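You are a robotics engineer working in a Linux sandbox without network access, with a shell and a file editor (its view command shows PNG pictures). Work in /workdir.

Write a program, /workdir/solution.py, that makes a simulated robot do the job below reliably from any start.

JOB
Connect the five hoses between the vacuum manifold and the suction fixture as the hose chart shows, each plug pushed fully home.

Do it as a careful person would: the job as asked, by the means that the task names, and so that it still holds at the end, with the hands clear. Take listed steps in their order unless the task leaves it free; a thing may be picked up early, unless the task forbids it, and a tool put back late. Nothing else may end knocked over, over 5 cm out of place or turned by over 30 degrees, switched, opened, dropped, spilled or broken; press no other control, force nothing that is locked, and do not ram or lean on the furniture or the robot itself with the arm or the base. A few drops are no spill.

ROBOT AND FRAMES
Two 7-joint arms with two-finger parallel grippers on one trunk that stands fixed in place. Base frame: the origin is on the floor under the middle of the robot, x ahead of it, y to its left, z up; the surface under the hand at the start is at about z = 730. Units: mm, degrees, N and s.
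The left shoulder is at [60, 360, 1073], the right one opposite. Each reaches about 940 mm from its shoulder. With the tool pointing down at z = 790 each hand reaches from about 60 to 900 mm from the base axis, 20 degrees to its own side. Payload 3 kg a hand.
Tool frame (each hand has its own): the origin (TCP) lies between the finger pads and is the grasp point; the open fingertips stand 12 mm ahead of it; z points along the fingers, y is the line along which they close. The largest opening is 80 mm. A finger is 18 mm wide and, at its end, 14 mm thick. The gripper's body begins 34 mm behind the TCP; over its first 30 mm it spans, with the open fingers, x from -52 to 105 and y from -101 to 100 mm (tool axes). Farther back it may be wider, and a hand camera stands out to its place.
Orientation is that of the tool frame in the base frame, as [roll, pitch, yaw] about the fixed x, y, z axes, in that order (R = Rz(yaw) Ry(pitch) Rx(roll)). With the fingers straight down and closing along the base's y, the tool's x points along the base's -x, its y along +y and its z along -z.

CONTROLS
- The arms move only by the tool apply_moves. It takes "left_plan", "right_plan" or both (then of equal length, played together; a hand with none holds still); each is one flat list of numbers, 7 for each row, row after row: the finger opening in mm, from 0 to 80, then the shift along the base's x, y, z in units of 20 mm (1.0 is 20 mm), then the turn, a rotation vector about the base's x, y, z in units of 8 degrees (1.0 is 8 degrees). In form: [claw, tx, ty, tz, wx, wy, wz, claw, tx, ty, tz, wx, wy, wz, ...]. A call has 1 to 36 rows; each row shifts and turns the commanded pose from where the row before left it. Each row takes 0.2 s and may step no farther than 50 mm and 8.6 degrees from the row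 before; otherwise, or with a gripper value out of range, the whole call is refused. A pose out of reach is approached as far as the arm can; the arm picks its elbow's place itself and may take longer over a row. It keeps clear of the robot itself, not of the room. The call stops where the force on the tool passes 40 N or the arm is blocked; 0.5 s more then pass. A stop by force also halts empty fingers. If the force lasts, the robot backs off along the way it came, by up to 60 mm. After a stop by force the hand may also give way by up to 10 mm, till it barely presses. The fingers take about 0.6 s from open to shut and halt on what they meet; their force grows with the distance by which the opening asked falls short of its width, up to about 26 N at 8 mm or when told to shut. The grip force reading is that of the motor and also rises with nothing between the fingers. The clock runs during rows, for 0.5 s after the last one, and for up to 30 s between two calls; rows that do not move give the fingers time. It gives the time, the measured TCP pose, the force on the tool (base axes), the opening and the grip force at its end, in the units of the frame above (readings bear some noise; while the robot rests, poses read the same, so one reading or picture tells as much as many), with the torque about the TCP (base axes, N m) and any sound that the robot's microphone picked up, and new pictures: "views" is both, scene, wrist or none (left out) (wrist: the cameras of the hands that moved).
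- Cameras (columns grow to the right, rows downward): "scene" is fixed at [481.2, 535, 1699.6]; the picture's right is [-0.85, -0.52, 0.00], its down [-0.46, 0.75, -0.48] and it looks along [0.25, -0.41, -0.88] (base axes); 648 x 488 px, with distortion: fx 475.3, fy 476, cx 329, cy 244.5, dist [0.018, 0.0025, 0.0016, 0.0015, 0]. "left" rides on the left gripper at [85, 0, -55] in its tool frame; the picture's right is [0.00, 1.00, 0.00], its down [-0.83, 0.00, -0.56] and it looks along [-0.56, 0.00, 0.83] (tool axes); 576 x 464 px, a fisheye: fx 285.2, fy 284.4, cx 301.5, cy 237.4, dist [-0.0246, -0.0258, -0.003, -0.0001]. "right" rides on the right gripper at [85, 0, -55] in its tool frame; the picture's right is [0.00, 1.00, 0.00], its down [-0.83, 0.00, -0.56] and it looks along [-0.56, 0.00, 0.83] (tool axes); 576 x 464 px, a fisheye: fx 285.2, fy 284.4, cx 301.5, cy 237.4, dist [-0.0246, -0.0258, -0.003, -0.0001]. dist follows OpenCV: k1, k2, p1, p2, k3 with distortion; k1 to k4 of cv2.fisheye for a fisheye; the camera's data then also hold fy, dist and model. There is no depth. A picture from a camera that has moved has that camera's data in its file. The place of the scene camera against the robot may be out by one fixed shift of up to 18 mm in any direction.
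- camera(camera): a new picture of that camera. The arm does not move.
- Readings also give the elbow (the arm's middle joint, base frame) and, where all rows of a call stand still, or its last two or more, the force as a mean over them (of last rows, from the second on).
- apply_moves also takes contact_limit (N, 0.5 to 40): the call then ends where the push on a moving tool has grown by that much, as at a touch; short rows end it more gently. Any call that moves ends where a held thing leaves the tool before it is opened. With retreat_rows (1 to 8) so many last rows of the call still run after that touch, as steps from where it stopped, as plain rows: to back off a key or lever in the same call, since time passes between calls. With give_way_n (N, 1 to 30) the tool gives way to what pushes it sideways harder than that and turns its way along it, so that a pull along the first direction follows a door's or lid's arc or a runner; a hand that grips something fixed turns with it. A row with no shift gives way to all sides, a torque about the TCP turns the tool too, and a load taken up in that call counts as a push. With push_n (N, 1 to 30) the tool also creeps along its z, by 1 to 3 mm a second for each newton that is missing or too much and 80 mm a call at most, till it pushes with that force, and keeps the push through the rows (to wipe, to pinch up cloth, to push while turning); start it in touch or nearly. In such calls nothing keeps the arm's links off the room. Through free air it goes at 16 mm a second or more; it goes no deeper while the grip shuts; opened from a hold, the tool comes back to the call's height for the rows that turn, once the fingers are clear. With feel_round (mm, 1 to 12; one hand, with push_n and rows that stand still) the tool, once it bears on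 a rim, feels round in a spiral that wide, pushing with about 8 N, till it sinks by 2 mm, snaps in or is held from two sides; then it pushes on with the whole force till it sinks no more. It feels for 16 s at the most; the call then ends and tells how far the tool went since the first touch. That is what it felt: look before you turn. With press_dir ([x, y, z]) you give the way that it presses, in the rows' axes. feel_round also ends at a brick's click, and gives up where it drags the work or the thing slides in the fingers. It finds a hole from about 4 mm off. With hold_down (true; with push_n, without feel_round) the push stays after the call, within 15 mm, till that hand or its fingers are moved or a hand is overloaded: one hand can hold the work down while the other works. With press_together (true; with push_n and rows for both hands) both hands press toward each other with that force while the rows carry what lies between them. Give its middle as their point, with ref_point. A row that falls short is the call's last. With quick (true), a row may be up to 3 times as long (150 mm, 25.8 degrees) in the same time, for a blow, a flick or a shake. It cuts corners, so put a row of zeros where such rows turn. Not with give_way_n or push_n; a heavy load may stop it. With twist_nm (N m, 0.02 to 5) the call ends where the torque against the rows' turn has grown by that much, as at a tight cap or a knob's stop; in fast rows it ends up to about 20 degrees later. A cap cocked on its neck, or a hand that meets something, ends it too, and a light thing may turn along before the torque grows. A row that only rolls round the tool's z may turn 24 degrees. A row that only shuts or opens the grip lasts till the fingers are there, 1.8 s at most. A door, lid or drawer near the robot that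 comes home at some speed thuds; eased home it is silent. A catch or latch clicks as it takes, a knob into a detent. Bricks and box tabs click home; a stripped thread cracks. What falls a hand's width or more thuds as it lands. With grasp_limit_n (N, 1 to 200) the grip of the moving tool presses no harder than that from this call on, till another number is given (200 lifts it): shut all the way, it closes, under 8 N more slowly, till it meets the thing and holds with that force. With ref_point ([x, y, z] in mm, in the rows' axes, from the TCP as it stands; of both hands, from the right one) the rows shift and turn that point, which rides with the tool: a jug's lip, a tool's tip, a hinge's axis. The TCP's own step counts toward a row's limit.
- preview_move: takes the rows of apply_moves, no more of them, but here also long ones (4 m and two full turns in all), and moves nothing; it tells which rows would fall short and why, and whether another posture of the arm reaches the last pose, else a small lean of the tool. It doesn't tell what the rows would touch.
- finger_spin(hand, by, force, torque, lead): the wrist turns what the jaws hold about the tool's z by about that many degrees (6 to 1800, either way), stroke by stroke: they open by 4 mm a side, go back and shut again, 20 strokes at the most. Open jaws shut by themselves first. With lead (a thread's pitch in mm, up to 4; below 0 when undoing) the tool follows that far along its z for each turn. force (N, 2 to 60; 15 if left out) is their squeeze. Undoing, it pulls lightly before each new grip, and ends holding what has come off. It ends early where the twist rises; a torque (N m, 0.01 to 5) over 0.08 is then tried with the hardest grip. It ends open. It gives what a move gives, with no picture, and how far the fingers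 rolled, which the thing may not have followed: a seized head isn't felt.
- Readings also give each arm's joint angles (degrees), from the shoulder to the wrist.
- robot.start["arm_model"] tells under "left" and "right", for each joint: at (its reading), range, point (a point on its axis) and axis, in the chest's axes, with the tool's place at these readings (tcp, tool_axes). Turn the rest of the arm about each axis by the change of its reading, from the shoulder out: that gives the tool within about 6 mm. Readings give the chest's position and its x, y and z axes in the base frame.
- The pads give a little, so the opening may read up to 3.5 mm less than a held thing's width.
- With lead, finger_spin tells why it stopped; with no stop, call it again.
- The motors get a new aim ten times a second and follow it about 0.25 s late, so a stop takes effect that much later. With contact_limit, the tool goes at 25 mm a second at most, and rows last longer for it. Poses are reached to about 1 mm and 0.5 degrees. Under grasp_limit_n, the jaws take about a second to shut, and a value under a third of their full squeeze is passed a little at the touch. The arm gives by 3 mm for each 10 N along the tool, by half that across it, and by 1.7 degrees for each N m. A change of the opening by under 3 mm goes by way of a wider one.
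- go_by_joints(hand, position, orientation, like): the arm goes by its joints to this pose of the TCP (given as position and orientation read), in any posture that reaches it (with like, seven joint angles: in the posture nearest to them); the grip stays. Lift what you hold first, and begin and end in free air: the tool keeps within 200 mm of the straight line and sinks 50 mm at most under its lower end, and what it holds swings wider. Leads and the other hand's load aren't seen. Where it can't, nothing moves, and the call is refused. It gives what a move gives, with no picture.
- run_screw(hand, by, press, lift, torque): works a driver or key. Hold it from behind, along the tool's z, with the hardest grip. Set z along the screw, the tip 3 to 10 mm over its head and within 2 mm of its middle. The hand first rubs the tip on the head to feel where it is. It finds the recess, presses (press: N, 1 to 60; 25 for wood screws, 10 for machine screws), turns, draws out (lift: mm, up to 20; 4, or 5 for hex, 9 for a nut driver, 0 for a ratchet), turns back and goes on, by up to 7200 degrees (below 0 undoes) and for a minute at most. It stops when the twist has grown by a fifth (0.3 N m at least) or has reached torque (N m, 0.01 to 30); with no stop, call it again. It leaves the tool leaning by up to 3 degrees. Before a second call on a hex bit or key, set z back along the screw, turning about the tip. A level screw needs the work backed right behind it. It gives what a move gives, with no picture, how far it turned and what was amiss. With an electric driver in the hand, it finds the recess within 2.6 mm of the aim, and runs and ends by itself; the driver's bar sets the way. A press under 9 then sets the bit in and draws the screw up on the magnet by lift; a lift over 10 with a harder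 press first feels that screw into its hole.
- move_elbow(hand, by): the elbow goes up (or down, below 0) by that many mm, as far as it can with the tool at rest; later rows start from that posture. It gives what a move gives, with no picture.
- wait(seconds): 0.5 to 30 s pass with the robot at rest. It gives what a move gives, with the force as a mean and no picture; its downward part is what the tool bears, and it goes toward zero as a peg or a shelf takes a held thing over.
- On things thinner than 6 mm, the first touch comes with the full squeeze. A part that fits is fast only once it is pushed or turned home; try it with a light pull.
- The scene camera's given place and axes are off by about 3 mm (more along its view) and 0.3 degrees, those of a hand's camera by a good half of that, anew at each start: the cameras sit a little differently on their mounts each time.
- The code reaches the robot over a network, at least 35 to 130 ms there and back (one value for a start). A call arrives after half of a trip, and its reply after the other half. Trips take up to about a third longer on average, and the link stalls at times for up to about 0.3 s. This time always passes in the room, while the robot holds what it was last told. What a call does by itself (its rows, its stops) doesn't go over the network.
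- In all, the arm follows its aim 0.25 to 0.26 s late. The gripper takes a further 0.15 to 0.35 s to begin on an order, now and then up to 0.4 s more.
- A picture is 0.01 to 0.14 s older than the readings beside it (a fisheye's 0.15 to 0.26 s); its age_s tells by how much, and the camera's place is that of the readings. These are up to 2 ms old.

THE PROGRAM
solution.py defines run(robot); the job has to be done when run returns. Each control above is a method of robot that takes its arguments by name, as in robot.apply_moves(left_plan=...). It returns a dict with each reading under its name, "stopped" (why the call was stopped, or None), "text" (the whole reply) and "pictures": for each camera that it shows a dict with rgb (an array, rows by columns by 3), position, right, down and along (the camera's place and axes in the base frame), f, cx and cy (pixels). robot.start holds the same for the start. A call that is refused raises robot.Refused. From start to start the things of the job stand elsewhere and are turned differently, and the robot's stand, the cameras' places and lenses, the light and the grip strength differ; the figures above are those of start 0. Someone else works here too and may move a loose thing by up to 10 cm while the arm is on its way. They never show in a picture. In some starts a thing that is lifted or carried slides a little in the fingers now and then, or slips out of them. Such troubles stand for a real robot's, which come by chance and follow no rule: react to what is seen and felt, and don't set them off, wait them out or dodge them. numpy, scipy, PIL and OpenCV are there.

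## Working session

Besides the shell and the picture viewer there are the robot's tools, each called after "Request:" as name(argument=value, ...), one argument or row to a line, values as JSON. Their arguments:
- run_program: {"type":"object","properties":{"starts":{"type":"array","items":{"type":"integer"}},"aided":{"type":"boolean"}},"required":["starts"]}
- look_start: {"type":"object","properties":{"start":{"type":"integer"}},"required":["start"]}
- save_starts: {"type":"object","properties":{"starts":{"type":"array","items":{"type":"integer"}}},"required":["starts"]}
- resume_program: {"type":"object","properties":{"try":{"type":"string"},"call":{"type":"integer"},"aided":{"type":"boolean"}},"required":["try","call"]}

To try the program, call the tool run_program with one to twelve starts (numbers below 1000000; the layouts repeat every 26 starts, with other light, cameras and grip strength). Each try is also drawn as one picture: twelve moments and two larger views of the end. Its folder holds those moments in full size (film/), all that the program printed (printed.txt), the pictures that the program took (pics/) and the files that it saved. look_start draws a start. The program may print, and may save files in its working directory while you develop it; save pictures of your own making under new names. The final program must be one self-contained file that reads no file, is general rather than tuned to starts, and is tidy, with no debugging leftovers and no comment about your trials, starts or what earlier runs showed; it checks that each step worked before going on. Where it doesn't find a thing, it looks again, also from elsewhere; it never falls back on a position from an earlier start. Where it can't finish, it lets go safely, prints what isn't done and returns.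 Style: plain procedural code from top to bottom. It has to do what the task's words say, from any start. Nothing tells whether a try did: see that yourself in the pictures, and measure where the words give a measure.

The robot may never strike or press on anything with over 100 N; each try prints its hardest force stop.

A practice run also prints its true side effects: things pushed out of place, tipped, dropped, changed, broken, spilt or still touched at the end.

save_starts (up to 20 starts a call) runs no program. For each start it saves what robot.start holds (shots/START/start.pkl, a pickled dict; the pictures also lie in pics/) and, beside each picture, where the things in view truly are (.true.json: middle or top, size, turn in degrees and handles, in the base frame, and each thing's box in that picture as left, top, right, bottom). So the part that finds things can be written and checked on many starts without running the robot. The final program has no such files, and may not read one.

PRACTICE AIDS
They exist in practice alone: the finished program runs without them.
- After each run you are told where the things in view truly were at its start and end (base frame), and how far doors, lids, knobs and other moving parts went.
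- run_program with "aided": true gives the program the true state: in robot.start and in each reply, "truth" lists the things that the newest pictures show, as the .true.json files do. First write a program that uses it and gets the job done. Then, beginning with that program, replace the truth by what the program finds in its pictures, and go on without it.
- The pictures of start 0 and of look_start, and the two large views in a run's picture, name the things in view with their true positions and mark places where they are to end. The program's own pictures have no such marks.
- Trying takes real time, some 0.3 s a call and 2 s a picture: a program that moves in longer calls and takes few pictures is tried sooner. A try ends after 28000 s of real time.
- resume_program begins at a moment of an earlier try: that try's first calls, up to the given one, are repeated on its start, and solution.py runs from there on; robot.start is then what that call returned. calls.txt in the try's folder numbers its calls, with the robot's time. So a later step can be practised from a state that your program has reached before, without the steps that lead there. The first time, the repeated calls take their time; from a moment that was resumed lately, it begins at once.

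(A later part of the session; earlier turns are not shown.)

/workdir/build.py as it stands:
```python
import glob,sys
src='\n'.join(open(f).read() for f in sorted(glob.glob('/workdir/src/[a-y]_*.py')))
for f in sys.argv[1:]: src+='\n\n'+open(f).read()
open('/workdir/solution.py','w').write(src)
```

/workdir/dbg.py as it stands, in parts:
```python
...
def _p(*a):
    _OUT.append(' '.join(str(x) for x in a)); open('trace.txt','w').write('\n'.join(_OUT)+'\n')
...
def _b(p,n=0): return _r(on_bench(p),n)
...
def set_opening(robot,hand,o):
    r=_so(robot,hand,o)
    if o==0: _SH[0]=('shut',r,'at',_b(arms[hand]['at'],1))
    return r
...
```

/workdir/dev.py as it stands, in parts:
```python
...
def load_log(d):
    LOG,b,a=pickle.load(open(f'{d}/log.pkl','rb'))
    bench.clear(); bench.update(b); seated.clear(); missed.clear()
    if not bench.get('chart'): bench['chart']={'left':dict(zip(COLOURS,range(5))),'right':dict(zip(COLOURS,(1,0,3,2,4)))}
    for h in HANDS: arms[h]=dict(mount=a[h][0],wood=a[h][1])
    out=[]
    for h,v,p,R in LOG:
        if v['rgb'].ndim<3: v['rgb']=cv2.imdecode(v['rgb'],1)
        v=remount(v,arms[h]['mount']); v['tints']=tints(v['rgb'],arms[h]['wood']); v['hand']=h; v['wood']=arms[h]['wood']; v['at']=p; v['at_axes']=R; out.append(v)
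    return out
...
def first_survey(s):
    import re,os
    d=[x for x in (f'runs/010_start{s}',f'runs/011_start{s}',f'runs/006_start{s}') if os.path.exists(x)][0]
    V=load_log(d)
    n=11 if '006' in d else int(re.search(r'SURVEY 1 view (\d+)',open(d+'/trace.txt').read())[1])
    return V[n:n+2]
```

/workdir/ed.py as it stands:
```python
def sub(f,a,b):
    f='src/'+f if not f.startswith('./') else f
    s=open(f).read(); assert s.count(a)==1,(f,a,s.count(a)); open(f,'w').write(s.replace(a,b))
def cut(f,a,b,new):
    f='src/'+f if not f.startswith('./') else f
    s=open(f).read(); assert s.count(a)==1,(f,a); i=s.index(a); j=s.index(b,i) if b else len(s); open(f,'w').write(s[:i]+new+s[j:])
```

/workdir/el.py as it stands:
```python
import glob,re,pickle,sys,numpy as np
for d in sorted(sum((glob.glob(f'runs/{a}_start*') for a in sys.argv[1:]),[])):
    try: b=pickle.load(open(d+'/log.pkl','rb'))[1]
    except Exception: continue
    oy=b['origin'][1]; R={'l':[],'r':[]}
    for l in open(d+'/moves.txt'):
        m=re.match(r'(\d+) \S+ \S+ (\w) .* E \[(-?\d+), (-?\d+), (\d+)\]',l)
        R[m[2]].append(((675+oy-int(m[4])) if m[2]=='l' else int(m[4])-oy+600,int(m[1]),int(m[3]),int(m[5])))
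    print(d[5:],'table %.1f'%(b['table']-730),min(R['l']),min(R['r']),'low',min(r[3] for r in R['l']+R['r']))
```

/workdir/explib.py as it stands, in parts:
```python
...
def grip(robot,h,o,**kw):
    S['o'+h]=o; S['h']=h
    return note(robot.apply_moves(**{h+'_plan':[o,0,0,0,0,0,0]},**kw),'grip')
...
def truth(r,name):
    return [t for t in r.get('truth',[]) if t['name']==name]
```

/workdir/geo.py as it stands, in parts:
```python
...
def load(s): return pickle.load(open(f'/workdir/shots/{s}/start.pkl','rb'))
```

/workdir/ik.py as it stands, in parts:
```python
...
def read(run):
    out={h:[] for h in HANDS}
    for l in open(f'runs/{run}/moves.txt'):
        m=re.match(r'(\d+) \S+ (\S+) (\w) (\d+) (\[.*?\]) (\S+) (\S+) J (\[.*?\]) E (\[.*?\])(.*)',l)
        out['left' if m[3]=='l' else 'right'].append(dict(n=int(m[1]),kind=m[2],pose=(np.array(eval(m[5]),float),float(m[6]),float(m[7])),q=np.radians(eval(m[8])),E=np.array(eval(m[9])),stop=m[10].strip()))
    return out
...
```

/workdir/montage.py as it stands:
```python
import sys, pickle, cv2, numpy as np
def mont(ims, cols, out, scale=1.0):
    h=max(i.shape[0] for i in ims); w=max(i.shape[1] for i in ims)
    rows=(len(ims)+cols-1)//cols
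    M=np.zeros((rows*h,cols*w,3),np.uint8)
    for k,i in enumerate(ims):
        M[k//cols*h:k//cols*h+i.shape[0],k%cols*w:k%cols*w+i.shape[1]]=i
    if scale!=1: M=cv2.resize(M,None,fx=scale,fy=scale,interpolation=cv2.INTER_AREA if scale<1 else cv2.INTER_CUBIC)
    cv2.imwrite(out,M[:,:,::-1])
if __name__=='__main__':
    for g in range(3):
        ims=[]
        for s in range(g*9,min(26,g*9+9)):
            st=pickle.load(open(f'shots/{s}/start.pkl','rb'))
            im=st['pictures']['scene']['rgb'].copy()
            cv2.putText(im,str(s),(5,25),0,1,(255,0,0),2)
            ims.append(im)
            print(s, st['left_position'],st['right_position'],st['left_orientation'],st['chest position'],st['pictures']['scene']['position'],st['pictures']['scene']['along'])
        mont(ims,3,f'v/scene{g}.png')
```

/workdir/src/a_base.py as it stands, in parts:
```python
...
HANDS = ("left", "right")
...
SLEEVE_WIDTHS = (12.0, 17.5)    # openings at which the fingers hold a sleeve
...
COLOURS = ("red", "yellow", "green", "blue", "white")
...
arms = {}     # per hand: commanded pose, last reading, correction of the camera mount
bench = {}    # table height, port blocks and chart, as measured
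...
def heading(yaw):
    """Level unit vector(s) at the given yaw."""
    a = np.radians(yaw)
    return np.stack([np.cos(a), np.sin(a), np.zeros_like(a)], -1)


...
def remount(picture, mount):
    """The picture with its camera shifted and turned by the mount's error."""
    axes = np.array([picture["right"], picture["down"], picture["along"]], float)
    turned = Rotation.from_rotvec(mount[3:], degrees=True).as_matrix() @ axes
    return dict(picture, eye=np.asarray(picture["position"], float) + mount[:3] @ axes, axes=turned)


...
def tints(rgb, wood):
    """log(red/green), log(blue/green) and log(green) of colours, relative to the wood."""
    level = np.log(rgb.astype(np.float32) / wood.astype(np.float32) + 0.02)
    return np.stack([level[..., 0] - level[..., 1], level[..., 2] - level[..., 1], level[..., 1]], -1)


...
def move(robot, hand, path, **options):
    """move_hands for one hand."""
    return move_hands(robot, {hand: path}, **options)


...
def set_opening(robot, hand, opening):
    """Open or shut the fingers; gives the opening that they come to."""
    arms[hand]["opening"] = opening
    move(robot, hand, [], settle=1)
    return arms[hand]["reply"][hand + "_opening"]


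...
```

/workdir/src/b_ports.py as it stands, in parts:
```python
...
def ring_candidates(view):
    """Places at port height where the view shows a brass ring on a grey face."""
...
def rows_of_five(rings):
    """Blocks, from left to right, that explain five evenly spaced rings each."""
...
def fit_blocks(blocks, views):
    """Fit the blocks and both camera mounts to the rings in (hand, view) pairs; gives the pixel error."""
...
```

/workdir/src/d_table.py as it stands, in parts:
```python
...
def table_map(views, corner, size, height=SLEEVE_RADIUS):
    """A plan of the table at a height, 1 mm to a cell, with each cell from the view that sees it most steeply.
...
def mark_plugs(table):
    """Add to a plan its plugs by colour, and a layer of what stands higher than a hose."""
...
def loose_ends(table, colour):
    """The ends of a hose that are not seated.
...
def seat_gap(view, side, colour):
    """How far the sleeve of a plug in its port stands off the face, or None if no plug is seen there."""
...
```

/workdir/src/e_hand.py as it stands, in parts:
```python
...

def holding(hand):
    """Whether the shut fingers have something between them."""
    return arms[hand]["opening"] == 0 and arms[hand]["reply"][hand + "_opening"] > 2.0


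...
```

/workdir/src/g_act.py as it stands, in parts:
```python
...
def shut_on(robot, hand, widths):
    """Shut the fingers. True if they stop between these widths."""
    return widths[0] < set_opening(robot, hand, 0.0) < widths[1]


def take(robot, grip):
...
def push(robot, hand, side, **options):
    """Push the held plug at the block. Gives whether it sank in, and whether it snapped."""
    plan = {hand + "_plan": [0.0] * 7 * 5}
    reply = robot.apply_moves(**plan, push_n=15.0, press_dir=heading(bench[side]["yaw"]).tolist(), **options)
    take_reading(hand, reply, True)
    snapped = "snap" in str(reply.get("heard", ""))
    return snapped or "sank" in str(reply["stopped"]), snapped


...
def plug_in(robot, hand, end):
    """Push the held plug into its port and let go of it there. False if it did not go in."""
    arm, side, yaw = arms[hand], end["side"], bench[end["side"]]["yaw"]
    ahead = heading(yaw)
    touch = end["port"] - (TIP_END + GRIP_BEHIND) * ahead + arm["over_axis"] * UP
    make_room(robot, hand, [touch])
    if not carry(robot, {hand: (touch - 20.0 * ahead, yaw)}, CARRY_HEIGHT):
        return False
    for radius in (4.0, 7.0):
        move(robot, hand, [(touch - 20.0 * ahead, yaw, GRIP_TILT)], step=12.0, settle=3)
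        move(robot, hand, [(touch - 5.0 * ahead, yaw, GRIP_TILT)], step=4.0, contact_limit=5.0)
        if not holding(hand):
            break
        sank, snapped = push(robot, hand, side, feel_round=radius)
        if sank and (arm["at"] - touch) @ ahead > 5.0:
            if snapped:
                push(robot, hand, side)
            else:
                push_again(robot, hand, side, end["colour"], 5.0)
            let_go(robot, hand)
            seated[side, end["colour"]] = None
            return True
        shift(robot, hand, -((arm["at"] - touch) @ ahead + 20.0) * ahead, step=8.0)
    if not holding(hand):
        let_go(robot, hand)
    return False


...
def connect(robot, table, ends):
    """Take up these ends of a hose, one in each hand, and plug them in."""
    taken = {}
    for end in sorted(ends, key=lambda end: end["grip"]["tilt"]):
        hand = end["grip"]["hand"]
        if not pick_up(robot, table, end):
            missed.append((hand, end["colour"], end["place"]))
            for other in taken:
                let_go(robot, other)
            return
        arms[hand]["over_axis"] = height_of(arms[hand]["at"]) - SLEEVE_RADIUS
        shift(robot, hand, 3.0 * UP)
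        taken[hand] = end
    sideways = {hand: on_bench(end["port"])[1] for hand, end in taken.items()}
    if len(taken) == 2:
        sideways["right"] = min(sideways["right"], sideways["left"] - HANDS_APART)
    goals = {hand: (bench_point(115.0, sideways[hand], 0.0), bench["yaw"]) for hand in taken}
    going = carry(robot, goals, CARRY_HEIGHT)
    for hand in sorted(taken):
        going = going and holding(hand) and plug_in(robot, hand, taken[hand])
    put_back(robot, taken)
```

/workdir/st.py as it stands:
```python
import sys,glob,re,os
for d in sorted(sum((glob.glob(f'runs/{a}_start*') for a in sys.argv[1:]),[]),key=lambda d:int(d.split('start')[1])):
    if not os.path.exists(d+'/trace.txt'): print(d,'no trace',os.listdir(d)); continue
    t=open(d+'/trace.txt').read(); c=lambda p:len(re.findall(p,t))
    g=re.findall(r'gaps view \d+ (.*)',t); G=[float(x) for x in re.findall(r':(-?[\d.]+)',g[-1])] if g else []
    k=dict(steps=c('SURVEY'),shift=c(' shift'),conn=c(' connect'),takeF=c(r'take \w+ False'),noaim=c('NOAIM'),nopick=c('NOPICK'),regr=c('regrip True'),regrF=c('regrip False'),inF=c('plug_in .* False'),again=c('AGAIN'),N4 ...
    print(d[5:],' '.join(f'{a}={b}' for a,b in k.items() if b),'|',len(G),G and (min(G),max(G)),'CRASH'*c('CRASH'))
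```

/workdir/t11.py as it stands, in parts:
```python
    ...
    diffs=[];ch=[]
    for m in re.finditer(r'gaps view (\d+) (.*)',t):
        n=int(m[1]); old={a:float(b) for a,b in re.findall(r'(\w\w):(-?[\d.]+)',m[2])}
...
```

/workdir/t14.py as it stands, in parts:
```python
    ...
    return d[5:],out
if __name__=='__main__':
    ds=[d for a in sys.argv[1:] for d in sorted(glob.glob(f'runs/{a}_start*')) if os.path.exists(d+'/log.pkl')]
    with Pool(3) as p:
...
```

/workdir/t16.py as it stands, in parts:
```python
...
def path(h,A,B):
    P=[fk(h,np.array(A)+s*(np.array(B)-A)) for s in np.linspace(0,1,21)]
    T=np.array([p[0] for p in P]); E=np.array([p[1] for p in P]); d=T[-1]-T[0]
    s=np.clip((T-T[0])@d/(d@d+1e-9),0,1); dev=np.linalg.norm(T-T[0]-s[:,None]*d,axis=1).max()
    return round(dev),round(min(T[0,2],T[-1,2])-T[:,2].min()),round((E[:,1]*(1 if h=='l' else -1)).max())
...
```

```bash
cd /workdir && cat > t18.py <<'E'
from dev import *
import os,re
from multiprocessing import Pool
def worse(v,blur,noise,gain,rng):
    im=v['rgb'].astype(np.float32)*gain
    if blur: im=cv2.GaussianBlur(im,(0,0),blur)
    im=np.clip(im+rng.normal(0,noise,im.shape),0,255).astype(np.uint8)
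    w=np.minimum(v['wood']*gain,255)
    return dict(v,rgb=im,tints=tints(im,w),wood=w)
CASES=((0,0,1),(0.8,2,1),(0,6,1),(0.5,3,0.7))
def job(d):
    cv2.setNumThreads(1)
    V=load_log(d); rng=np.random.default_rng(0); out=[]; tr=open(d+'/trace.txt').read()
    m=re.search(r'SURVEY 1 view (\d+)',tr); g=re.findall(r'gaps view (\d+)',tr)
    keep=dict(bench); mounts={h:arms[h]['mount'] for h in HANDS}
    for c in CASES:
        s=[]
        raw=[remount(worse(v,*c,rng),np.zeros(6)) for v in V[:10]]
        b=rows_of_five(sum((ring_candidates(v) for v in raw[:2]),[]))
        e=len(b)==2 and fit_blocks(b,[(v['hand'],v) for v in raw[2:]])
        s.append('B%d'%len(b) if len(b)<2 else 'nofit' if e is None else 'f%.2f/%.1f'%(e,np.linalg.norm(bench['origin']-keep['origin'])))
        bench.update(keep)
        for h in HANDS: arms[h]['mount']=mounts[h]
        if m:
            n=int(m[1]); T=mark_plugs(table_map([worse(v,*c,rng) for v in V[n:n+2]],bench["origin"][:2]-[530.,600.],(730,1300)))
            ends=[e for col in COLOURS for e in loose_ends(T,col)]
            s.append('p%d/%d'%(sum(e['plug'] is not None for e in ends),sum(map(len,T['plugs'].values()))))
            n=int(g[-1]); G=[seat_gap(worse(V[n+i],*c,rng),side,col) for i,side in enumerate(HANDS) for col in COLOURS]
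            ok=[x for x in G if x is not None]; s.append('g%d %.1f..%.1f'%(len(ok),min(ok),max(ok)))
        out.append(' '.join(s))
    return d[5:],out
if __name__=='__main__':
    ds=[d for a in sys.argv[1:] for d in sorted(glob.glob(f'runs/{a}_start*')) if os.path.exists(d+'/log.pkl')]
    with Pool(2) as p:
        for d,o in p.imap(job,ds): print(d[4:].replace('start',''),' | '.join(o),flush=True)
E
export OMP_NUM_THREADS=1 OPENBLAS_NUM_THREADS=1; time python3 t18.py 026 027 022
```

```text
41 f0.17/0.0 p10/10 g10 -1.0..0.8 | f0.17/0.0 p10/10 g10 -1.0..0.8 | f0.17/0.0 p10/10 g10 -1.2..0.8 | f0.17/0.0 p10/10 g10 -1.0..0.8
42 f0.20/0.0 p10/10 g10 -0.8..0.2 | f0.20/0.0 p10/10 g10 -0.8..0.2 | f0.20/0.0 p10/10 g10 -0.8..0.2 | f0.20/0.0 p10/10 g10 -0.8..0.2
43 f0.11/0.0 p10/10 g10 -1.2..0.0 | f0.12/0.0 p10/10 g10 -1.5..0.0 | f0.12/0.0 p10/10 g10 -1.2..0.0 | f0.12/0.0 p10/10 g10 -1.5..0.0
44 f0.08/0.0 p10/10 g10 -0.8..0.5 | f0.08/0.0 p10/10 g10 -1.0..0.5 | f0.08/0.0 p10/10 g10 -0.8..0.5 | f0.08/0.0 p10/10 g10 -1.0..0.5
45 f0.11/0.0 p10/10 g10 -1.0..-0.2 | f0.12/0.0 p10/10 g10 -1.0..-0.2 | f0.11/0.0 p10/11 g10 -1.2..-0.2 | f0.12/0.0 p10/10 g10 -1.2..-0.2
46 f0.13/0.0 p10/10 g10 -0.8..0.5 | f0.13/0.0 p10/10 g10 -0.8..0.5 | f0.13/0.0 p10/10 g10 -1.0..0.5 | f0.13/0.0 p10/10 g10 -0.8..0.5
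47 f0.12/0.0 p10/10 g10 -1.2..0.2 | f0.12/0.0 p10/10 g10 -1.2..0.2 | f0.12/0.0 p10/10 g10 -1.2..0.2 | f0.12/0.0 p10/10 g10 -1.2..0.0
48 f0.14/0.0 p10/10 g10 -1.2..0.0 | f0.15/0.0 p10/10 g10 -1.5..0.0 | f0.14/0.0 p10/11 g10 -1.5..0.0 | f0.14/0.0 p10/10 g10 -1.5..0.0
49 f0.18/0.0 p10/10 g10 -1.8..0.2 | f0.19/0.0 p10/10 g10 -1.8..0.2 | f0.19/0.0 p10/10 g10 -1.8..0.2 | f0.19/0.0 p10/10 g10 -1.8..0.2
50 f0.09/0.0 p10/11 g10 -1.2..0.2 | f0.09/0.0 p10/11 g10 -1.5..0.2 | f0.08/0.0 p10/10 g10 -1.5..0.2 | f0.09/0.0 p10/10 g10 -1.5..0.2
51 f0.17/0.0 p10/11 g10 -1.0..0.2 | f0.17/0.0 p10/12 g10 -1.2..0.2 | f0.17/0.0 p10/11 g10 -1.2..0.2 | f0.17/0.0 p10/11 g10 -1.5..0.5
52 f0.09/0.0 p10/10 g10 -1.2..0.0 | f0.09/0.0 p10/10 g10 -1.5..0.0 | f0.09/0.0 p10/10 g10 -1.8..0.0 | f0.09/0.0 p10/10 g10 -1.5..0.2
54 f0.15/0.0 p9/9 g10 -1.5..-0.2 | f0.16/0.0 p9/9 g10 -1.8..0.0 | f0.16/0.0 p9/9 g10 -1.8..-0.2 | f0.16/0.0 p9/9 g10 -1.8..0.0
55 f0.11/0.0 | f0.11/0.0 | f0.10/0.0 | f0.11/0.0
58 f0.11/0.0 p10/10 g10 -1.0..0.2 | f0.11/0.0 p10/10 g10 -1.2..0.2 | f0.11/0.0 p10/10 g10 -1.2..0.2 | f0.12/0.0 p10/11 g10 -1.0..0.2
59 f0.11/0.0 p10/10 g10 -1.8..0.5 | f0.12/0.0 p10/10 g10 -1.8..0.5 | f0.11/0.0 p10/10 g10 -1.8..0.2 | f0.12/0.0 p10/10 g10 -1.8..0.2
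64 f0.14/0.0 p10/11 g10 -1.0..-0.2 | f0.14/0.0 p10/13 g10 -1.0..-0.2 | f0.14/0.0 p10/12 g10 -1.2..0.0 | f0.14/0.0 p10/10 g10 -1.2..-0.2
65 f0.14/0.0 p10/11 g10 -1.8..-0.5 | f0.14/0.0 p10/12 g10 -2.0..-0.2 | f0.14/0.0 p10/10 g10 -2.0..-0.2 | f0.14/0.0 p10/10 g10 -2.0..-0.2
1 f0.15/0.8 p10/10 g10 -1.5..-0.2 | f0.15/0.8 p10/10 g10 -1.5..0.0 | f0.16/0.7 p10/10 g10 -1.5..-0.2 | f0.16/0.7 p10/10 g10 -1.8..0.0
10 f0.14/0.3 p10/10 g10 -1.0..0.2 | f0.15/0.3 p10/10 g10 -1.0..0.2 | f0.14/0.3 p10/10 g10 -1.2..0.0 | f0.15/0.3 p10/11 g10 -1.2..0.2
11 f0.12/0.7 p10/10 g10 -1.0..0.0 | f0.13/0.7 p10/11 g10 -1.2..0.2 | f0.13/0.7 p10/10 g10 -1.2..0.2 | f0.13/0.7 p10/11 g10 -1.5..0.0
14 f0.12/0.1 p10/10 g10 -1.2..0.0 | f0.12/0.1 p10/10 g10 -1.5..0.2 | f0.12/0.1 p10/10 g10 -1.2..0.0 | f0.12/0.1 p10/10 g10 -1.2..0.0
4 f0.13/0.2 p10/10 g10 -1.0..0.2 | f0.13/0.2 p10/10 g10 -1.0..0.5 | f0.13/0.2 p10/10 g10 -1.2..0.5 | f0.13/0.2 p10/10 g10 -1.2..0.5
5 f0.11/0.3 p10/10 g10 -1.5..0.0 | f0.12/0.3 p10/10 g10 -1.5..0.0 | f0.12/0.3 p10/10 g10 -1.8..0.0 | f0.12/0.3 p10/10 g10 -1.8..0.0
8 f0.09/0.3 p10/10 g10 -0.8..0.2 | f0.09/0.3 p10/10 g10 -0.8..0.2 | f0.09/0.3 p10/10 g10 -0.8..0.5 | f0.09/0.3 p10/10 g10 -0.8..0.2
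9 f0.13/0.4 p10/10 g10 -1.8..0.2 | f0.13/0.4 p10/10 g10 -2.0..0.2 | f0.13/0.5 p10/10 g10 -2.0..0.2 | f0.14/0.4 p10/10 g10 -2.0..0.0
real	7m33.816s
user	13m52.017s
sys	0m35.012s
```

```bash
cd /workdir && python3 - <<'E'
from ed import *
sub('e_hand.py','''def holding(hand):
    """Whether the shut fingers have something between them."""
    return arms[hand]["opening"] == 0 and arms[hand]["reply"][hand + "_opening"] > 2.0
''','''def holding(hand, widths=(2.0, 80.0)):
    """Whether the shut fingers have something of these widths between them."""
    return arms[hand]["opening"] == 0 and widths[0] < arms[hand]["reply"][hand + "_opening"] < widths[1]
''')
sub('g_act.py','''    return widths[0] < set_opening(robot, hand, 0.0) < widths[1]
''','''    set_opening(robot, hand, 0.0)
    return holding(hand, widths)
''')
sub('a_base.py','''    """Open or shut the fingers; gives the opening that they come to."""
    arms[hand]["opening"] = opening
    move(robot, hand, [], settle=1)
    return arms[hand]["reply"][hand + "_opening"]
''','''    """Open or shut the fingers."""
    arms[hand]["opening"] = opening
    move(robot, hand, [], settle=1)
''')
sub('g_act.py','''        if not holding(hand):
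            break
        sank, snapped = push(robot, hand, side, feel_round=radius)
        if sank and (arm["at"] - touch) @ ahead > 5.0:
''','''        if not holding(hand, SLEEVE_WIDTHS):
            break
        sank, snapped = push(robot, hand, side, feel_round=radius)
        if snapped or (sank and (arm["at"] - touch) @ ahead > 5.0):
''')
sub('g_act.py','''    snapped = "snap" in str(reply.get("heard", ""))
    return snapped or "sank" in str(reply["stopped"]), snapped
''','''    return "sank" in str(reply["stopped"]), "snap" in str(reply.get("heard", ""))
''')
sub('g_act.py','going = going and holding(hand) and plug_in','going = going and holding(hand, SLEEVE_WIDTHS) and plug_in')
sub('./dbg.py',"_SH[0]=('shut',r,","_SH[0]=('shut',arms[hand]['reply'][hand+'_opening'],")
E
cat > fault.py <<'E'
_rng=[None]; _left=[3]
def _dice(robot):
    if _rng[0] is None: _rng[0]=np.random.default_rng(int(abs(sum(robot.start['pictures']['scene']['position']))*10))
    return _rng[0]
_mh=move_hands
def move_hands(robot,paths,step=40.0,settle=0,**o):
    r=_dice(robot); hand=list(paths)[r.integers(len(paths))]
    if step==25.0 and len(paths[hand])==4 and _left[0] and r.random()<(0.25 if arms[hand]['tilt']>10 else 0.12):
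        _left[0]-=1; k=r.integers(1,5)
        _mh(robot,{h:p[:k] for h,p in paths.items()},step,settle,**o)
        arms[hand]['opening']=30.0; _mh(robot,{hand:[]},settle=4); arms[hand]['opening']=0.0; _mh(robot,{hand:[]},settle=4)
        _p('   FAULT drop',hand,k,_b(arms[hand]['at']),arms[hand]['reply'][hand+'_opening'])
        return False
    return _mh(robot,paths,step,settle,**o)
_pi2=plug_in
def plug_in(robot,hand,end):
    r=_dice(robot)
    if r.random()<0.2:
        e=r.uniform(-9,9); arms[hand]['over_axis']+=e; _p('   FAULT height',round(e,1))
    return _pi2(robot,hand,end)
_tk2=take
def take(robot,grip):
    r=_dice(robot)
    if grip['tilt']>10 and r.random()<0.15:
        e=r.uniform(-7,7); grip=dict(grip,place=grip['place']+e*heading(grip['yaw'])); _p('   FAULT slide',round(e,1))
    return _tk2(robot,grip)
E
python3 build.py dbg.py fault.py && python3 -c "import solution"
```

```text
(no output)
```

Request:
run_program(
  starts=[55,65,62,56,63,53,57,60,61],
  aided=true,
)

```text
start 55: the program ran to its end; ended at 906 s after 488 calls; force stops 0; side effects: none; picture: runs/028_start55/film.png
truly, at the start (base frame, mm): red hose middle [575.0, 26.0, 737.0]; red hose plug middle [586.0, 290.0, 738.0], turned 6.0 degrees; red hose plug middle [489.0, -225.0, 739.0], turned 156.0 degrees; yellow hose middle [668.0, 90.0, 735.0]; yellow hose plug middle [662.0, 358.0, 738.0], turned -176.0 degrees; yellow hose plug middle [638.0, -176.0, 738.0], turned -24.0 degrees; green hose middle [543.0, 76.0, 734.0]; green hose plug middle [517.0, 342.0, 738.0], turned -2.0 degrees; green hose plug middle [609.0, -184.0, 738.0], turned -167.0 degrees; blue hose middle [717.0, -22.0, 734.0]; blue hose plug middle [722.0, 246.0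, 738.0], turned 170.0 degrees; blue hose plug middle [709.0, -291.0, 738.0], turned 0.0 degrees; white hose middle [654.0, -34.0, 734.0]; white hose plug middle [635.0, 235.0, 738.0], turned 14.0 degrees; white hose plug middle [674.0, -302.0, 738.0], turned 157.0 degrees
truly, at the end (base frame, mm): red hose middle [685.0, 82.0, 757.0]; red hose plug middle [796.0, 260.0, 770.0], turned -89.0 degrees; red hose plug middle [796.0, -95.0, 770.0], turned -90.0 degrees; yellow hose middle [669.0, 84.0, 748.0]; yellow hose plug middle [796.0, 215.0, 770.0], turned 85.0 degrees; yellow hose plug middle [796.0, -50.0, 770.0], turned -93.0 degrees; green hose middle [685.0, -7.0, 759.0]; green hose plug middle [796.0, 170.0, 770.0], turned -122.0 degrees; green hose plug middle [796.0, -185.0, 770.0], turned -88.0 degrees; blue hose middle [667.0, -5.0, 750.0]; blue hose plug middle [796.0, 125.0, 770.0], turned -90.0 degrees; blue hose plug middle [796.0, -140.0, 770.0], turned -91.0 degrees; white hose middle [675.0, -74.0, 757.0]; white hose plug middle [796.0, 80.0, 770.0], turned -143.0 degrees; white hose plug middle [796.0, -230.0, 770.0], turned 87.0 degrees

start 65: the program ran to its end; ended at 991 s after 568 calls; force stops 1, the hardest at 40 N; side effects: none; picture: runs/028_start65/film.png
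truly, at the start (base frame, mm): red hose middle [492.0, 256.0, 736.0]; red hose plug middle [555.0, 518.0, 738.0], turned 166.0 degrees; red hose plug middle [419.0, -2.0, 738.0], turned -23.0 degrees; yellow hose middle [606.0, 221.0, 734.0]; yellow hose plug middle [597.0, 489.0, 738.0], turned 178.0 degrees; yellow hose plug middle [655.0, -42.0, 738.0], turned 0.0 degrees; green hose middle [444.0, 129.0, 734.0]; green hose plug middle [448.0, 398.0, 738.0], turned 120.0 degrees; green hose plug middle [441.0, -141.0, 738.0], turned 3.0 degrees; blue hose middle [625.0, 149.0, 736.0]; blue hose plug middle [581.0, 412.0, 738.0], turned -2.0 degrees; blue hose plug middle [718.0, -101.0, 739.0], turned -124.0 degrees; white hose middle [641.0, 40.0, 736.0]; white hose plug middle [657.0, 308.0, 738.0], turned 179.0 degrees; white hose plug middle [618.0, -228.0, 738.0], turned -6.0 degrees
truly, at the end (base frame, mm): red hose middle [636.0, 182.0, 754.0]; red hose plug middle [746.0, 360.0, 770.0], turned -89.0 degrees; red hose plug middle [746.0, 5.0, 770.0], turned -90.0 degrees; yellow hose middle [618.0, 183.0, 752.0]; yellow hose plug middle [746.0, 315.0, 770.0], turned -85.0 degrees; yellow hose plug middle [746.0, 50.0, 770.0], turned 116.0 degrees; green hose middle [635.0, 92.0, 760.0]; green hose plug middle [746.0, 270.0, 770.0], turned 87.0 degrees; green hose plug middle [746.0, -85.0, 770.0], turned 91.0 degrees; blue hose middle [618.0, 93.0, 749.0]; blue hose plug middle [745.0, 225.0, 770.0], turned 90.0 degrees; blue hose plug middle [746.0, -40.0, 770.0], turned 90.0 degrees; white hose middle [625.0, 26.0, 750.0]; white hose plug middle [746.0, 180.0, 770.0], turned -90.0 degrees; white hose plug middle [746.0, -130.0, 770.0], turned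 -90.0 degrees

start 62: the program ran to its end; ended at 1116 s after 620 calls; force stops 1, the hardest at 40 N; side effects: none; picture: runs/028_start62/film.png
truly, at the start (base frame, mm): red hose middle [482.0, 186.0, 735.0]; red hose plug middle [499.0, 454.0, 738.0], turned -2.0 degrees; red hose plug middle [427.0, -74.0, 738.0], turned 159.0 degrees; yellow hose middle [583.0, 184.0, 734.0]; yellow hose plug middle [567.0, 453.0, 738.0], turned -179.0 degrees; yellow hose plug middle [600.0, -84.0, 738.0], turned 10.0 degrees; green hose middle [470.0, 83.0, 737.0]; green hose plug middle [482.0, 349.0, 738.0], turned 4.0 degrees; green hose plug middle [411.0, -179.0, 738.0], turned 165.0 degrees; blue hose middle [662.0, 191.0, 736.0]; blue hose plug middle [687.0, 457.0, 738.0], turned -1.0 degrees; blue hose plug middle [579.0, -61.0, 739.0], turned 180.0 degrees; white hose middle [644.0, 59.0, 734.0]; white hose plug middle [606.0, 324.0, 738.0], turned 7.0 degrees; white hose plug middle [690.0, -206.0, 738.0], turned 35.0 degrees
truly, at the end (base frame, mm): red hose middle [586.0, 186.0, 761.0]; red hose plug middle [696.0, 360.0, 770.0], turned -88.0 degrees; red hose plug middle [696.0, 5.0, 770.0], turned -91.0 degrees; yellow hose middle [578.0, 179.0, 754.0]; yellow hose plug middle [696.0, 315.0, 770.0], turned 89.0 degrees; yellow hose plug middle [696.0, 50.0, 770.0], turned 91.0 degrees; green hose middle [596.0, 89.0, 759.0]; green hose plug middle [696.0, 270.0, 770.0], turned -90.0 degrees; green hose plug middle [696.0, -85.0, 770.0], turned -91.0 degrees; blue hose middle [568.0, 92.0, 747.0]; blue hose plug middle [696.0, 225.0, 770.0], turned -90.0 degrees; blue hose plug middle [696.0, -40.0, 770.0], turned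 -90.0 degrees; white hose middle [576.0, 25.0, 753.0]; white hose plug middle [696.0, 180.0, 770.0], turned 88.0 degrees; white hose plug middle [696.0, -130.0, 770.0], turned 92.0 degrees

start 56: the program ran to its end; ended at 1311 s after 747 calls; force stops 0; side effects: none; picture: runs/028_start56/film.png
truly, at the start (base frame, mm): red hose middle [563.0, 81.0, 736.0]; red hose plug middle [487.0, 338.0, 738.0], turned 19.0 degrees; red hose plug middle [614.0, -183.0, 738.0], turned -172.0 degrees; yellow hose middle [677.0, 147.0, 734.0]; yellow hose plug middle [652.0, 415.0, 738.0], turned 15.0 degrees; yellow hose plug middle [702.0, -121.0, 738.0], turned 70.0 degrees; green hose middle [552.0, 7.0, 734.0]; green hose plug middle [528.0, 274.0, 739.0], turned -156.0 degrees; green hose plug middle [598.0, -258.0, 738.0], turned 11.0 degrees; blue hose middle [734.0, -1.0, 734.0]; blue hose plug middle [760.0, 266.0, 738.0], turned 8.0 degrees; blue hose plug middle [708.0, -269.0, 738.0], turned 6.0 degrees; white hose middle [580.0, 81.0, 735.0]; white hose plug middle [596.0, 345.0, 738.0], turned -172.0 degrees; white hose plug middle [492.0, -169.0, 738.0], turned -38.0 degrees
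truly, at the end (base frame, mm): red hose middle [685.0, 81.0, 760.0]; red hose plug middle [796.0, 260.0, 770.0], turned -87.0 degrees; red hose plug middle [796.0, -95.0, 770.0], turned 37.0 degrees; yellow hose middle [669.0, 83.0, 748.0]; yellow hose plug middle [796.0, 215.0, 770.0], turned -87.0 degrees; yellow hose plug middle [796.0, -50.0, 770.0], turned -94.0 degrees; green hose middle [687.0, -7.0, 761.0]; green hose plug middle [796.0, 170.0, 770.0], turned -91.0 degrees; green hose plug middle [796.0, -185.0, 770.0], turned -90.0 degrees; blue hose middle [669.0, -7.0, 751.0]; blue hose plug middle [796.0, 125.0, 770.0], turned 90.0 degrees; blue hose plug middle [796.0, -140.0, 770.0], turned 90.0 degrees; white hose middle [677.0, -77.0, 753.0]; white hose plug middle [796.0, 80.0, 770.0], turned 91.0 degrees; white hose plug middle [796.0, -230.0, 770.0], turned 90.0 degrees

start 63: the program ran to its end; ended at 1632 s after 856 calls; force stops 0; side effects: none; picture: runs/028_start63/film.png
truly, at the start (base frame, mm): red hose middle [589.0, 164.0, 735.0]; red hose plug middle [599.0, 432.0, 738.0], turned 177.0 degrees; red hose plug middle [528.0, -91.0, 738.0], turned -47.0 degrees; yellow hose middle [658.0, 99.0, 734.0]; yellow hose plug middle [661.0, 368.0, 738.0], turned 32.0 degrees; yellow hose plug middle [654.0, -170.0, 738.0], turned 28.0 degrees; green hose middle [420.0, -13.0, 734.0]; green hose plug middle [431.0, 256.0, 738.0], turned 2.0 degrees; green hose plug middle [409.0, -282.0, 738.0], turned 167.0 degrees; blue hose middle [607.0, -9.0, 735.0]; blue hose plug middle [647.0, 253.0, 738.0], turned -28.0 degrees; blue hose plug middle [613.0, -276.0, 738.0], turned -179.0 degrees; white hose middle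 [539.0, -48.0, 734.0]; white hose plug middle [532.0, 221.0, 738.0], turned 7.0 degrees; white hose plug middle [545.0, -317.0, 738.0], turned 175.0 degrees
truly, at the end (base frame, mm): red hose middle [586.0, 82.0, 753.0]; red hose plug middle [696.0, 260.0, 770.0], turned -89.0 degrees; red hose plug middle [696.0, -95.0, 770.0], turned -91.0 degrees; yellow hose middle [568.0, 82.0, 755.0]; yellow hose plug middle [696.0, 215.0, 770.0], turned 90.0 degrees; yellow hose plug middle [696.0, -50.0, 770.0], turned 89.0 degrees; green hose middle [588.0, -9.0, 748.0]; green hose plug middle [696.0, 170.0, 770.0], turned -83.0 degrees; green hose plug middle [696.0, -185.0, 770.0], turned 93.0 degrees; blue hose middle [568.0, -8.0, 753.0]; blue hose plug middle [696.0, 125.0, 770.0], turned -116.0 degrees; blue hose plug middle [696.0, -140.0, 770.0], turned -82.0 degrees; white hose middle [576.0, -75.0, 748.0]; white hose plug middle [696.0, 80.0, 770.0], turned -85.0 degrees; white hose plug middle [696.0, -230.0, 770.0], turned -88.0 degrees

start 53: the program ran to its end; ended at 928 s after 536 calls; force stops 0; side effects: none; picture: runs/028_start53/film.png
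truly, at the start (base frame, mm): red hose middle [623.0, 135.0, 735.0]; red hose plug middle [653.0, 402.0, 738.0], turned -2.0 degrees; red hose plug middle [572.0, -129.0, 738.0], turned 170.0 degrees; yellow hose middle [697.0, -40.0, 734.0]; yellow hose plug middle [708.0, 229.0, 738.0], turned 8.0 degrees; yellow hose plug middle [686.0, -309.0, 738.0], turned 65.0 degrees; green hose middle [522.0, -26.0, 734.0]; green hose plug middle [556.0, 240.0, 738.0], turned -2.0 degrees; green hose plug middle [488.0, -293.0, 738.0], turned 157.0 degrees; blue hose middle [778.0, -68.0, 734.0]; blue hose plug middle [756.0, 200.0, 738.0], turned 19.0 degrees; blue hose plug middle [800.0, -336.0, 738.0], turned 16.0 degrees; white hose middle [617.0, 99.0, 734.0]; white hose plug middle [590.0, 365.0, 738.0], turned 3.0 degrees; white hose plug middle [643.0, -168.0, 738.0], turned 6.0 degrees
truly, at the end (base frame, mm): red hose middle [688.0, 82.0, 749.0]; red hose plug middle [796.0, 260.0, 770.0], turned -90.0 degrees; red hose plug middle [796.0, -95.0, 770.0], turned -90.0 degrees; yellow hose middle [668.0, 84.0, 750.0]; yellow hose plug middle [796.0, 215.0, 770.0], turned -90.0 degrees; yellow hose plug middle [796.0, -50.0, 770.0], turned -90.0 degrees; green hose middle [686.0, -8.0, 759.0]; green hose plug middle [796.0, 170.0, 770.0], turned -90.0 degrees; green hose plug middle [796.0, -185.0, 770.0], turned 91.0 degrees; blue hose middle [667.0, -4.0, 752.0]; blue hose plug middle [796.0, 125.0, 770.0], turned -90.0 degrees; blue hose plug middle [796.0, -140.0, 770.0], turned -90.0 degrees; white hose middle [676.0, -74.0, 749.0]; white hose plug middle [796.0, 80.0, 770.0], turned -96.0 degrees; white hose plug middle [796.0, -230.0, 770.0], turned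 105.0 degrees

start 57: the program ran to its end; ended at 810 s after 453 calls; force stops 0; side effects: none; picture: runs/028_start57/film.png
truly, at the start (base frame, mm): red hose middle [566.0, 97.0, 734.0]; red hose plug middle [526.0, 363.0, 738.0], turned 30.0 degrees; red hose plug middle [606.0, -169.0, 738.0], turned 20.0 degrees; yellow hose middle [651.0, 113.0, 734.0]; yellow hose plug middle [620.0, 380.0, 738.0], turned 16.0 degrees; yellow hose plug middle [683.0, -154.0, 738.0], turned 81.0 degrees; green hose middle [483.0, 112.0, 734.0]; green hose plug middle [468.0, 380.0, 738.0], turned 8.0 degrees; green hose plug middle [498.0, -157.0, 738.0], turned 173.0 degrees; blue hose middle [723.0, 22.0, 734.0]; blue hose plug middle [713.0, 290.0, 738.0], turned 16.0 degrees; blue hose plug middle [732.0, -247.0, 738.0], turned 13.0 degrees; white hose middle [627.0, -12.0, 734.0]; white hose plug middle [622.0, 257.0, 738.0], turned 6.0 degrees; white hose plug middle [631.0, -281.0, 738.0], turned 169.0 degrees
truly, at the end (base frame, mm): red hose middle [687.0, 81.0, 753.0]; red hose plug middle [796.0, 260.0, 770.0], turned -89.0 degrees; red hose plug middle [796.0, -95.0, 770.0], turned -89.0 degrees; yellow hose middle [669.0, 82.0, 747.0]; yellow hose plug middle [796.0, 215.0, 770.0], turned 89.0 degrees; yellow hose plug middle [796.0, -50.0, 770.0], turned 89.0 degrees; green hose middle [686.0, -9.0, 756.0]; green hose plug middle [796.0, 169.0, 770.0], turned 97.0 degrees; green hose plug middle [796.0, -185.0, 770.0], turned -80.0 degrees; blue hose middle [669.0, -7.0, 754.0]; blue hose plug middle [796.0, 125.0, 770.0], turned 90.0 degrees; blue hose plug middle [796.0, -140.0, 770.0], turned 66.0 degrees; white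 hose middle [677.0, -75.0, 750.0]; white hose plug middle [796.0, 80.0, 770.0], turned 89.0 degrees; white hose plug middle [796.0, -230.0, 770.0], turned 90.0 degrees

start 60: the program ran to its end; ended at 1198 s after 681 calls; force stops 0; side effects: none; picture: runs/028_start60/film.png
truly, at the start (base frame, mm): red hose middle [693.0, 190.0, 734.0]; red hose plug middle [678.0, 458.0, 738.0], turned 25.0 degrees; red hose plug middle [708.0, -79.0, 738.0], turned 14.0 degrees; yellow hose middle [594.0, 141.0, 734.0]; yellow hose plug middle [555.0, 407.0, 738.0], turned 18.0 degrees; yellow hose plug middle [632.0, -126.0, 738.0], turned 75.0 degrees; green hose middle [462.0, 86.0, 734.0]; green hose plug middle [413.0, 351.0, 738.0], turned 15.0 degrees; green hose plug middle [510.0, -178.0, 738.0], turned -180.0 degrees; blue hose middle [726.0, -5.0, 734.0]; blue hose plug middle [714.0, 263.0, 738.0], turned 16.0 degrees; blue hose plug middle [737.0, -274.0, 738.0], turned 14.0 degrees; white hose middle [539.0, 65.0, 734.0]; white hose plug middle [517.0, 333.0, 738.0], turned 9.0 degrees; white hose plug middle [561.0, -204.0, 738.0], turned 174.0 degrees
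truly, at the end (base frame, mm): red hose middle [636.0, 132.0, 754.0]; red hose plug middle [746.0, 310.0, 770.0], turned -89.0 degrees; red hose plug middle [746.0, -45.0, 770.0], turned -91.0 degrees; yellow hose middle [617.0, 133.0, 756.0]; yellow hose plug middle [746.0, 265.0, 770.0], turned 86.0 degrees; yellow hose plug middle [746.0, 0.0, 770.0], turned 90.0 degrees; green hose middle [635.0, 42.0, 762.0]; green hose plug middle [746.0, 220.0, 770.0], turned -92.0 degrees; green hose plug middle [746.0, -135.0, 770.0], turned -59.0 degrees; blue hose middle [618.0, 42.0, 750.0]; blue hose plug middle [746.0, 175.0, 770.0], turned -90.0 degrees; blue hose plug middle [746.0, -90.0, 770.0], turned -90.0 degrees; white hose middle [625.0, -24.0, 755.0]; white hose plug middle [746.0, 130.0, 770.0], turned -95.0 degrees; white hose plug middle [746.0, -180.0, 770.0], turned -96.0 degrees

start 61: the program ran to its end; ended at 932 s after 529 calls; force stops 0; side effects: none; picture: runs/028_start61/film.png
truly, at the start (base frame, mm): red hose middle [593.0, 182.0, 734.0]; red hose plug middle [570.0, 450.0, 738.0], turned 27.0 degrees; red hose plug middle [617.0, -86.0, 738.0], turned 16.0 degrees; yellow hose middle [643.0, 95.0, 734.0]; yellow hose plug middle [636.0, 364.0, 738.0], turned 11.0 degrees; yellow hose plug middle [650.0, -174.0, 738.0], turned 65.0 degrees; green hose middle [436.0, 106.0, 734.0]; green hose plug middle [422.0, 375.0, 738.0], turned 8.0 degrees; green hose plug middle [450.0, -162.0, 738.0], turned 173.0 degrees; blue hose middle [723.0, 68.0, 734.0]; blue hose plug middle [726.0, 337.0, 738.0], turned 13.0 degrees; blue hose plug middle [721.0, -201.0, 738.0], turned 11.0 degrees; white hose middle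 [564.0, 87.0, 734.0]; white hose plug middle [537.0, 355.0, 738.0], turned 10.0 degrees; white hose plug middle [590.0, -180.0, 738.0], turned 175.0 degrees
truly, at the end (base frame, mm): red hose middle [637.0, 131.0, 756.0]; red hose plug middle [746.0, 310.0, 770.0], turned -88.0 degrees; red hose plug middle [746.0, -45.0, 770.0], turned 88.0 degrees; yellow hose middle [620.0, 130.0, 750.0]; yellow hose plug middle [746.0, 265.0, 770.0], turned 91.0 degrees; yellow hose plug middle [746.0, 0.0, 770.0], turned 89.0 degrees; green hose middle [635.0, 43.0, 760.0]; green hose plug middle [746.0, 220.0, 770.0], turned -120.0 degrees; green hose plug middle [746.0, -135.0, 770.0], turned -73.0 degrees; blue hose middle [618.0, 44.0, 751.0]; blue hose plug middle [746.0, 175.0, 770.0], turned -85.0 degrees; blue hose plug middle [746.0, -90.0, 770.0], turned 85.0 degrees; white hose middle [626.0, -23.0, 750.0]; white hose plug middle [746.0, 130.0, 770.0], turned -89.0 degrees; white hose plug middle [746.0, -180.0, 770.0], turned -92.0 degrees
```

```bash
cd /workdir; cp -r src old/src_v5a; python3 st.py 028; python3 el.py 028 | sed 's/np.float64//g' | cut -c1-130; grep -c FAULT runs/028*/trace.txt | tr '\n' ' '; grep -h "NOSWING\|blocked" runs/028*/trace.txt | cut -c1-200; grep -B3 -A3 "passed\|over the limit\|40 N\|force on the tool" runs/028*/trace.txt | cut -c1-190; grep -h "FAULT drop" runs/028*/trace.txt | tr -s ' ' | tr '\n' ';'
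```

```text
028_start53 steps=12 shift=2 conn=8 nopick=1 regr=3 inF=2 | 10 (-1.0, 0.0) 
028_start55 steps=11 shift=1 conn=8 regr=2 inF=3 short=1 | 10 (-1.5, -0.25) 
028_start56 steps=21 shift=9 conn=8 noaim=1 nopick=2 regr=3 short=1 shared=1 | 10 (-1.5, 0.75) 
028_start57 steps=10 shift=1 conn=6 takeF=1 regr=1 inF=1 | 10 (-1.25, 0.5) 
028_start60 steps=18 shift=7 conn=10 takeF=2 nopick=3 regr=2 regrF=1 inF=1 again=4 shared=3 | 10 (-1.25, -0.25) 
028_start61 steps=11 shift=2 conn=8 regr=3 inF=1 again=2 | 10 (-0.75, 0.25) 
028_start62 steps=14 shift=2 conn=9 nopick=2 regr=2 regrF=1 again=3 N40=1 short=1 | 10 (-1.25, 0.0) 
028_start63 steps=21 shift=9 conn=8 takeF=1 regr=4 inF=2 again=1 short=1 shared=2 | 10 (-1.0, 0.25) 
028_start65 steps=13 shift=2 conn=8 takeF=1 nopick=1 regr=1 inF=2 N40=1 shared=1 | 10 (-1.25, 0.75) 
028_start53 table -0.2 ((299.76121759950365), 285, 285, 1307) ((194.23878240049635), 454, 222, 1353) low 1082
028_start55 table -0.1 ((316.06925976748767), 367, 144, 1388) ((191.93074023251233), 453, 178, 1375) low 1137
028_start56 table 0.3 ((267.8878323980689), 591, 244, 1337) ((191.1121676019311), 465, 304, 1289) low 1126
028_start57 table -0.2 ((305.0852019011734), 357, 179, 1374) ((209.91479809882662), 418, 198, 1370) low 1150
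028_start60 table 0.3 ((315.8363142830642), 415, 234, 1341) ((113.16368571693573), 126, 255, 1328) low 1165
028_start61 table 0.1 ((327.6727784391844), 333, 245, 1335) ((171.32722156081564), 249, 180, 1375) low 1160
028_start62 table -0.1 ((326.2869357249582), 46, 247, 1318) ((128.7130642750418), 116, 94, 1398) low 1176
028_start63 table 0.1 ((288.21340789438614), 130, 261, 1328) ((145.78659210561386), 812, 246, 1326) low 1170
028_start65 table -0.7 ((361.5332445701663), 364, 212, 1355) ((119.46675542983371), 77, 212, 1361) low 1142
runs/028_start53/trace.txt:7 runs/028_start55/trace.txt:5 runs/028_start56/trace.txt:8 runs/028_start57/trace.txt:9 runs/028_start60/trace.txt:7 runs/028_start61/trace.txt:6 runs/028_start62/trace.txt:5 runs/028_start63/trace.txt:5 runs/028_start65/trace.txt:7 runs/028_start62/trace.txt-   located view 63 ([126.3, -227.8, 8.4], 'moved', [0.8, -0.5], 3)
runs/028_start62/trace.txt-   take right True tilt 18.0 h 15.8 ('shut', 14.8, 'at', [127.1, -224.9, 17.6])
runs/028_start62/trace.txt-     . left [11.9, 199.4, 48.5] it sank and bears again, or is held from two sides [5.6, 0.0, -0.1] snap F [1, 0, 0] o 14.7
runs/028_start62/trace.txt:     . left [11.9, 201.6, 88.5] the force on the tool passed its limit at 40 N (the readings F [0, 0, 0] o 29.0
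runs/028_start62/trace.txt-   plug_in left yellow True
runs/028_start62/trace.txt-     . right [17.8, -65.2, 49.6] it sank and bears again, or is held from two sides [10.3, 0.0, 0.3] snap F [-1, 0, -2] o 14.8
runs/028_start62/trace.txt-   plug_in right yellow True
--
runs/028_start65/trace.txt-   located view 35 ([245.3, -237.1, 9.0], 'moved', [1.6, -0.1], 2)
runs/028_start65/trace.txt-   take right True tilt 18.0 h 15.8 ('shut', 14.9, 'at', [244.1, -233.1, 16.4])
runs/028_start65/trace.txt-     . left [12.0, 109.0, 46.9] it sank and bears again, or is held from two sides [5.2, -0.1, 0.1] snap F [1, -1, -1] o 15.1
runs/028_start65/trace.txt:     . left [12.2, 109.3, 84.0] the force on the tool passed its limit at 40 N (the readings F [0, 0, 0] o 50.1
runs/028_start65/trace.txt-   plug_in left blue True
runs/028_start65/trace.txt-     . right [17.6, -155.5, 48.7] it sank and bears again, or is held from two sides [7.3, -0.1, 0.3] snap F [0, 1, -1] o 15.2
runs/028_start65/trace.txt-   plug_in right blue True
 FAULT drop left 3 [117, 200, 74] 0.1; FAULT drop right 1 [115, -121, 76] 0.0; FAULT drop left 1 [114, 199, 75] 0.1; FAULT drop right 4 [54, -154, 73] 0.0; FAULT drop right 4 [53, -201, 76] 0.1; FAULT drop left 2 [154, 188, 56] 0.2; FAULT drop left 1 [168, 138, 54] 0.0; FAULT drop left 1 [231, 244, 73] 0.0; FAULT drop left 4 [375, -15, 120] 0.0; FAULT drop left 2 [217, 162, 80] 0.0; FAULT drop left 2 [113, 199, 75] 0.0; FAULT drop right 1 [309, -303, 50] 0.0; FAULT drop left 3 [114, 245, 76] 0.0; FAULT drop right 3 [115, -111, 75] 0.0; FAULT drop left 1 [116, 292, 76] 0.1; FAULT drop left 2 [115, 200, 76] 0.0; FAULT drop right 1 [286, -256, 75] 0.0; FAULT drop left 2 [141, 323, 75] 0.0; FAULT drop right 1 [137, -196, 75] 0.1; FAULT drop right 1 [141, -205, 75] 0.1; FAULT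 drop left 2 [115, 9, 116] 0.3; FAULT drop right 3 [346, -161, 77] 0.0; FAULT drop right 2 [295, -289, 73] 0.1; FAULT drop left 3 [116, 66, 74] 0.0; FAULT drop right 1 [115, -254, 74] 0.0; FAULT drop left 1 [115, 200, 74] 0.1;
```

```bash
cd /workdir && cat > t19.py <<'E'
import glob,pickle,sys,re,numpy as np
for d in sorted(sum((glob.glob(f'runs/{a}_start*') for a in sys.argv[1:]),[])):
    T,_=pickle.load(open(d+'/truth.pkl','rb')); k=max(T); P={}
    for t in (T[k-1] or [])+(T[k] or []):
        if 'plug' in t['name']: p=t['middle']; P[(t['name'][0],p[1]>T0) if 0 else (t['name'][0],round(p[1]/20))]=p
    if P:
        X=np.array([p[0] for p in P.values()]); home=round((X.max()+4)/50)*50-4
        print(d[5:],len(P),np.sort(home-X).round(1)[::-1][:4],re.findall(r'gaps view \d+ (.*)',open(d+'/trace.txt').read())[-1])
E
python3 - <<'E'
import pickle
T,_=pickle.load(open('/workdir/runs/028_start65/truth.pkl','rb')); k=max(T); print([t for t in T[k-1] if 'blue' in t['name']])
E
python3 t19.py 028 027 026 2>&1 | cut -c1-170
```

```text
[{'name': 'blue hose', 'centre': [618.0, 93.0, 749.0], 'corners': [[722.0, -40.0, 770.0], [721.0, 225.0, 770.0], [574.0, 168.0, 735.0], [602.0, -7.0, 750.0]], 'top_z': 770.0}, {'name': 'blue hose plug', 'centre': [745.0, 225.0, 770.0], 'size': [16.0, 16.0, 52.0], 'yaw': 90.0, 'tilt': 90, 'foot_top_z': [759.0, 781.0]}, {'name': 'blue hose plug', 'centre': [746.0, -40.0, 770.0], 'size': [16.0, 16.0, 52.0], 'yaw': 90.0, 'tilt': 90, 'foot_top_z': [759.0, 781.0]}]
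Traceback (most recent call last):
  File "/workdir/t19.py", line 5, in <module>
    if 'plug' in t['name']: p=t['middle']; P[(t['name'][0],p[1]>T0) if 0 else (t['name'][0],round(p[1]/20))]=p
                              ~^^^^^^^^^^
KeyError: 'middle'
```

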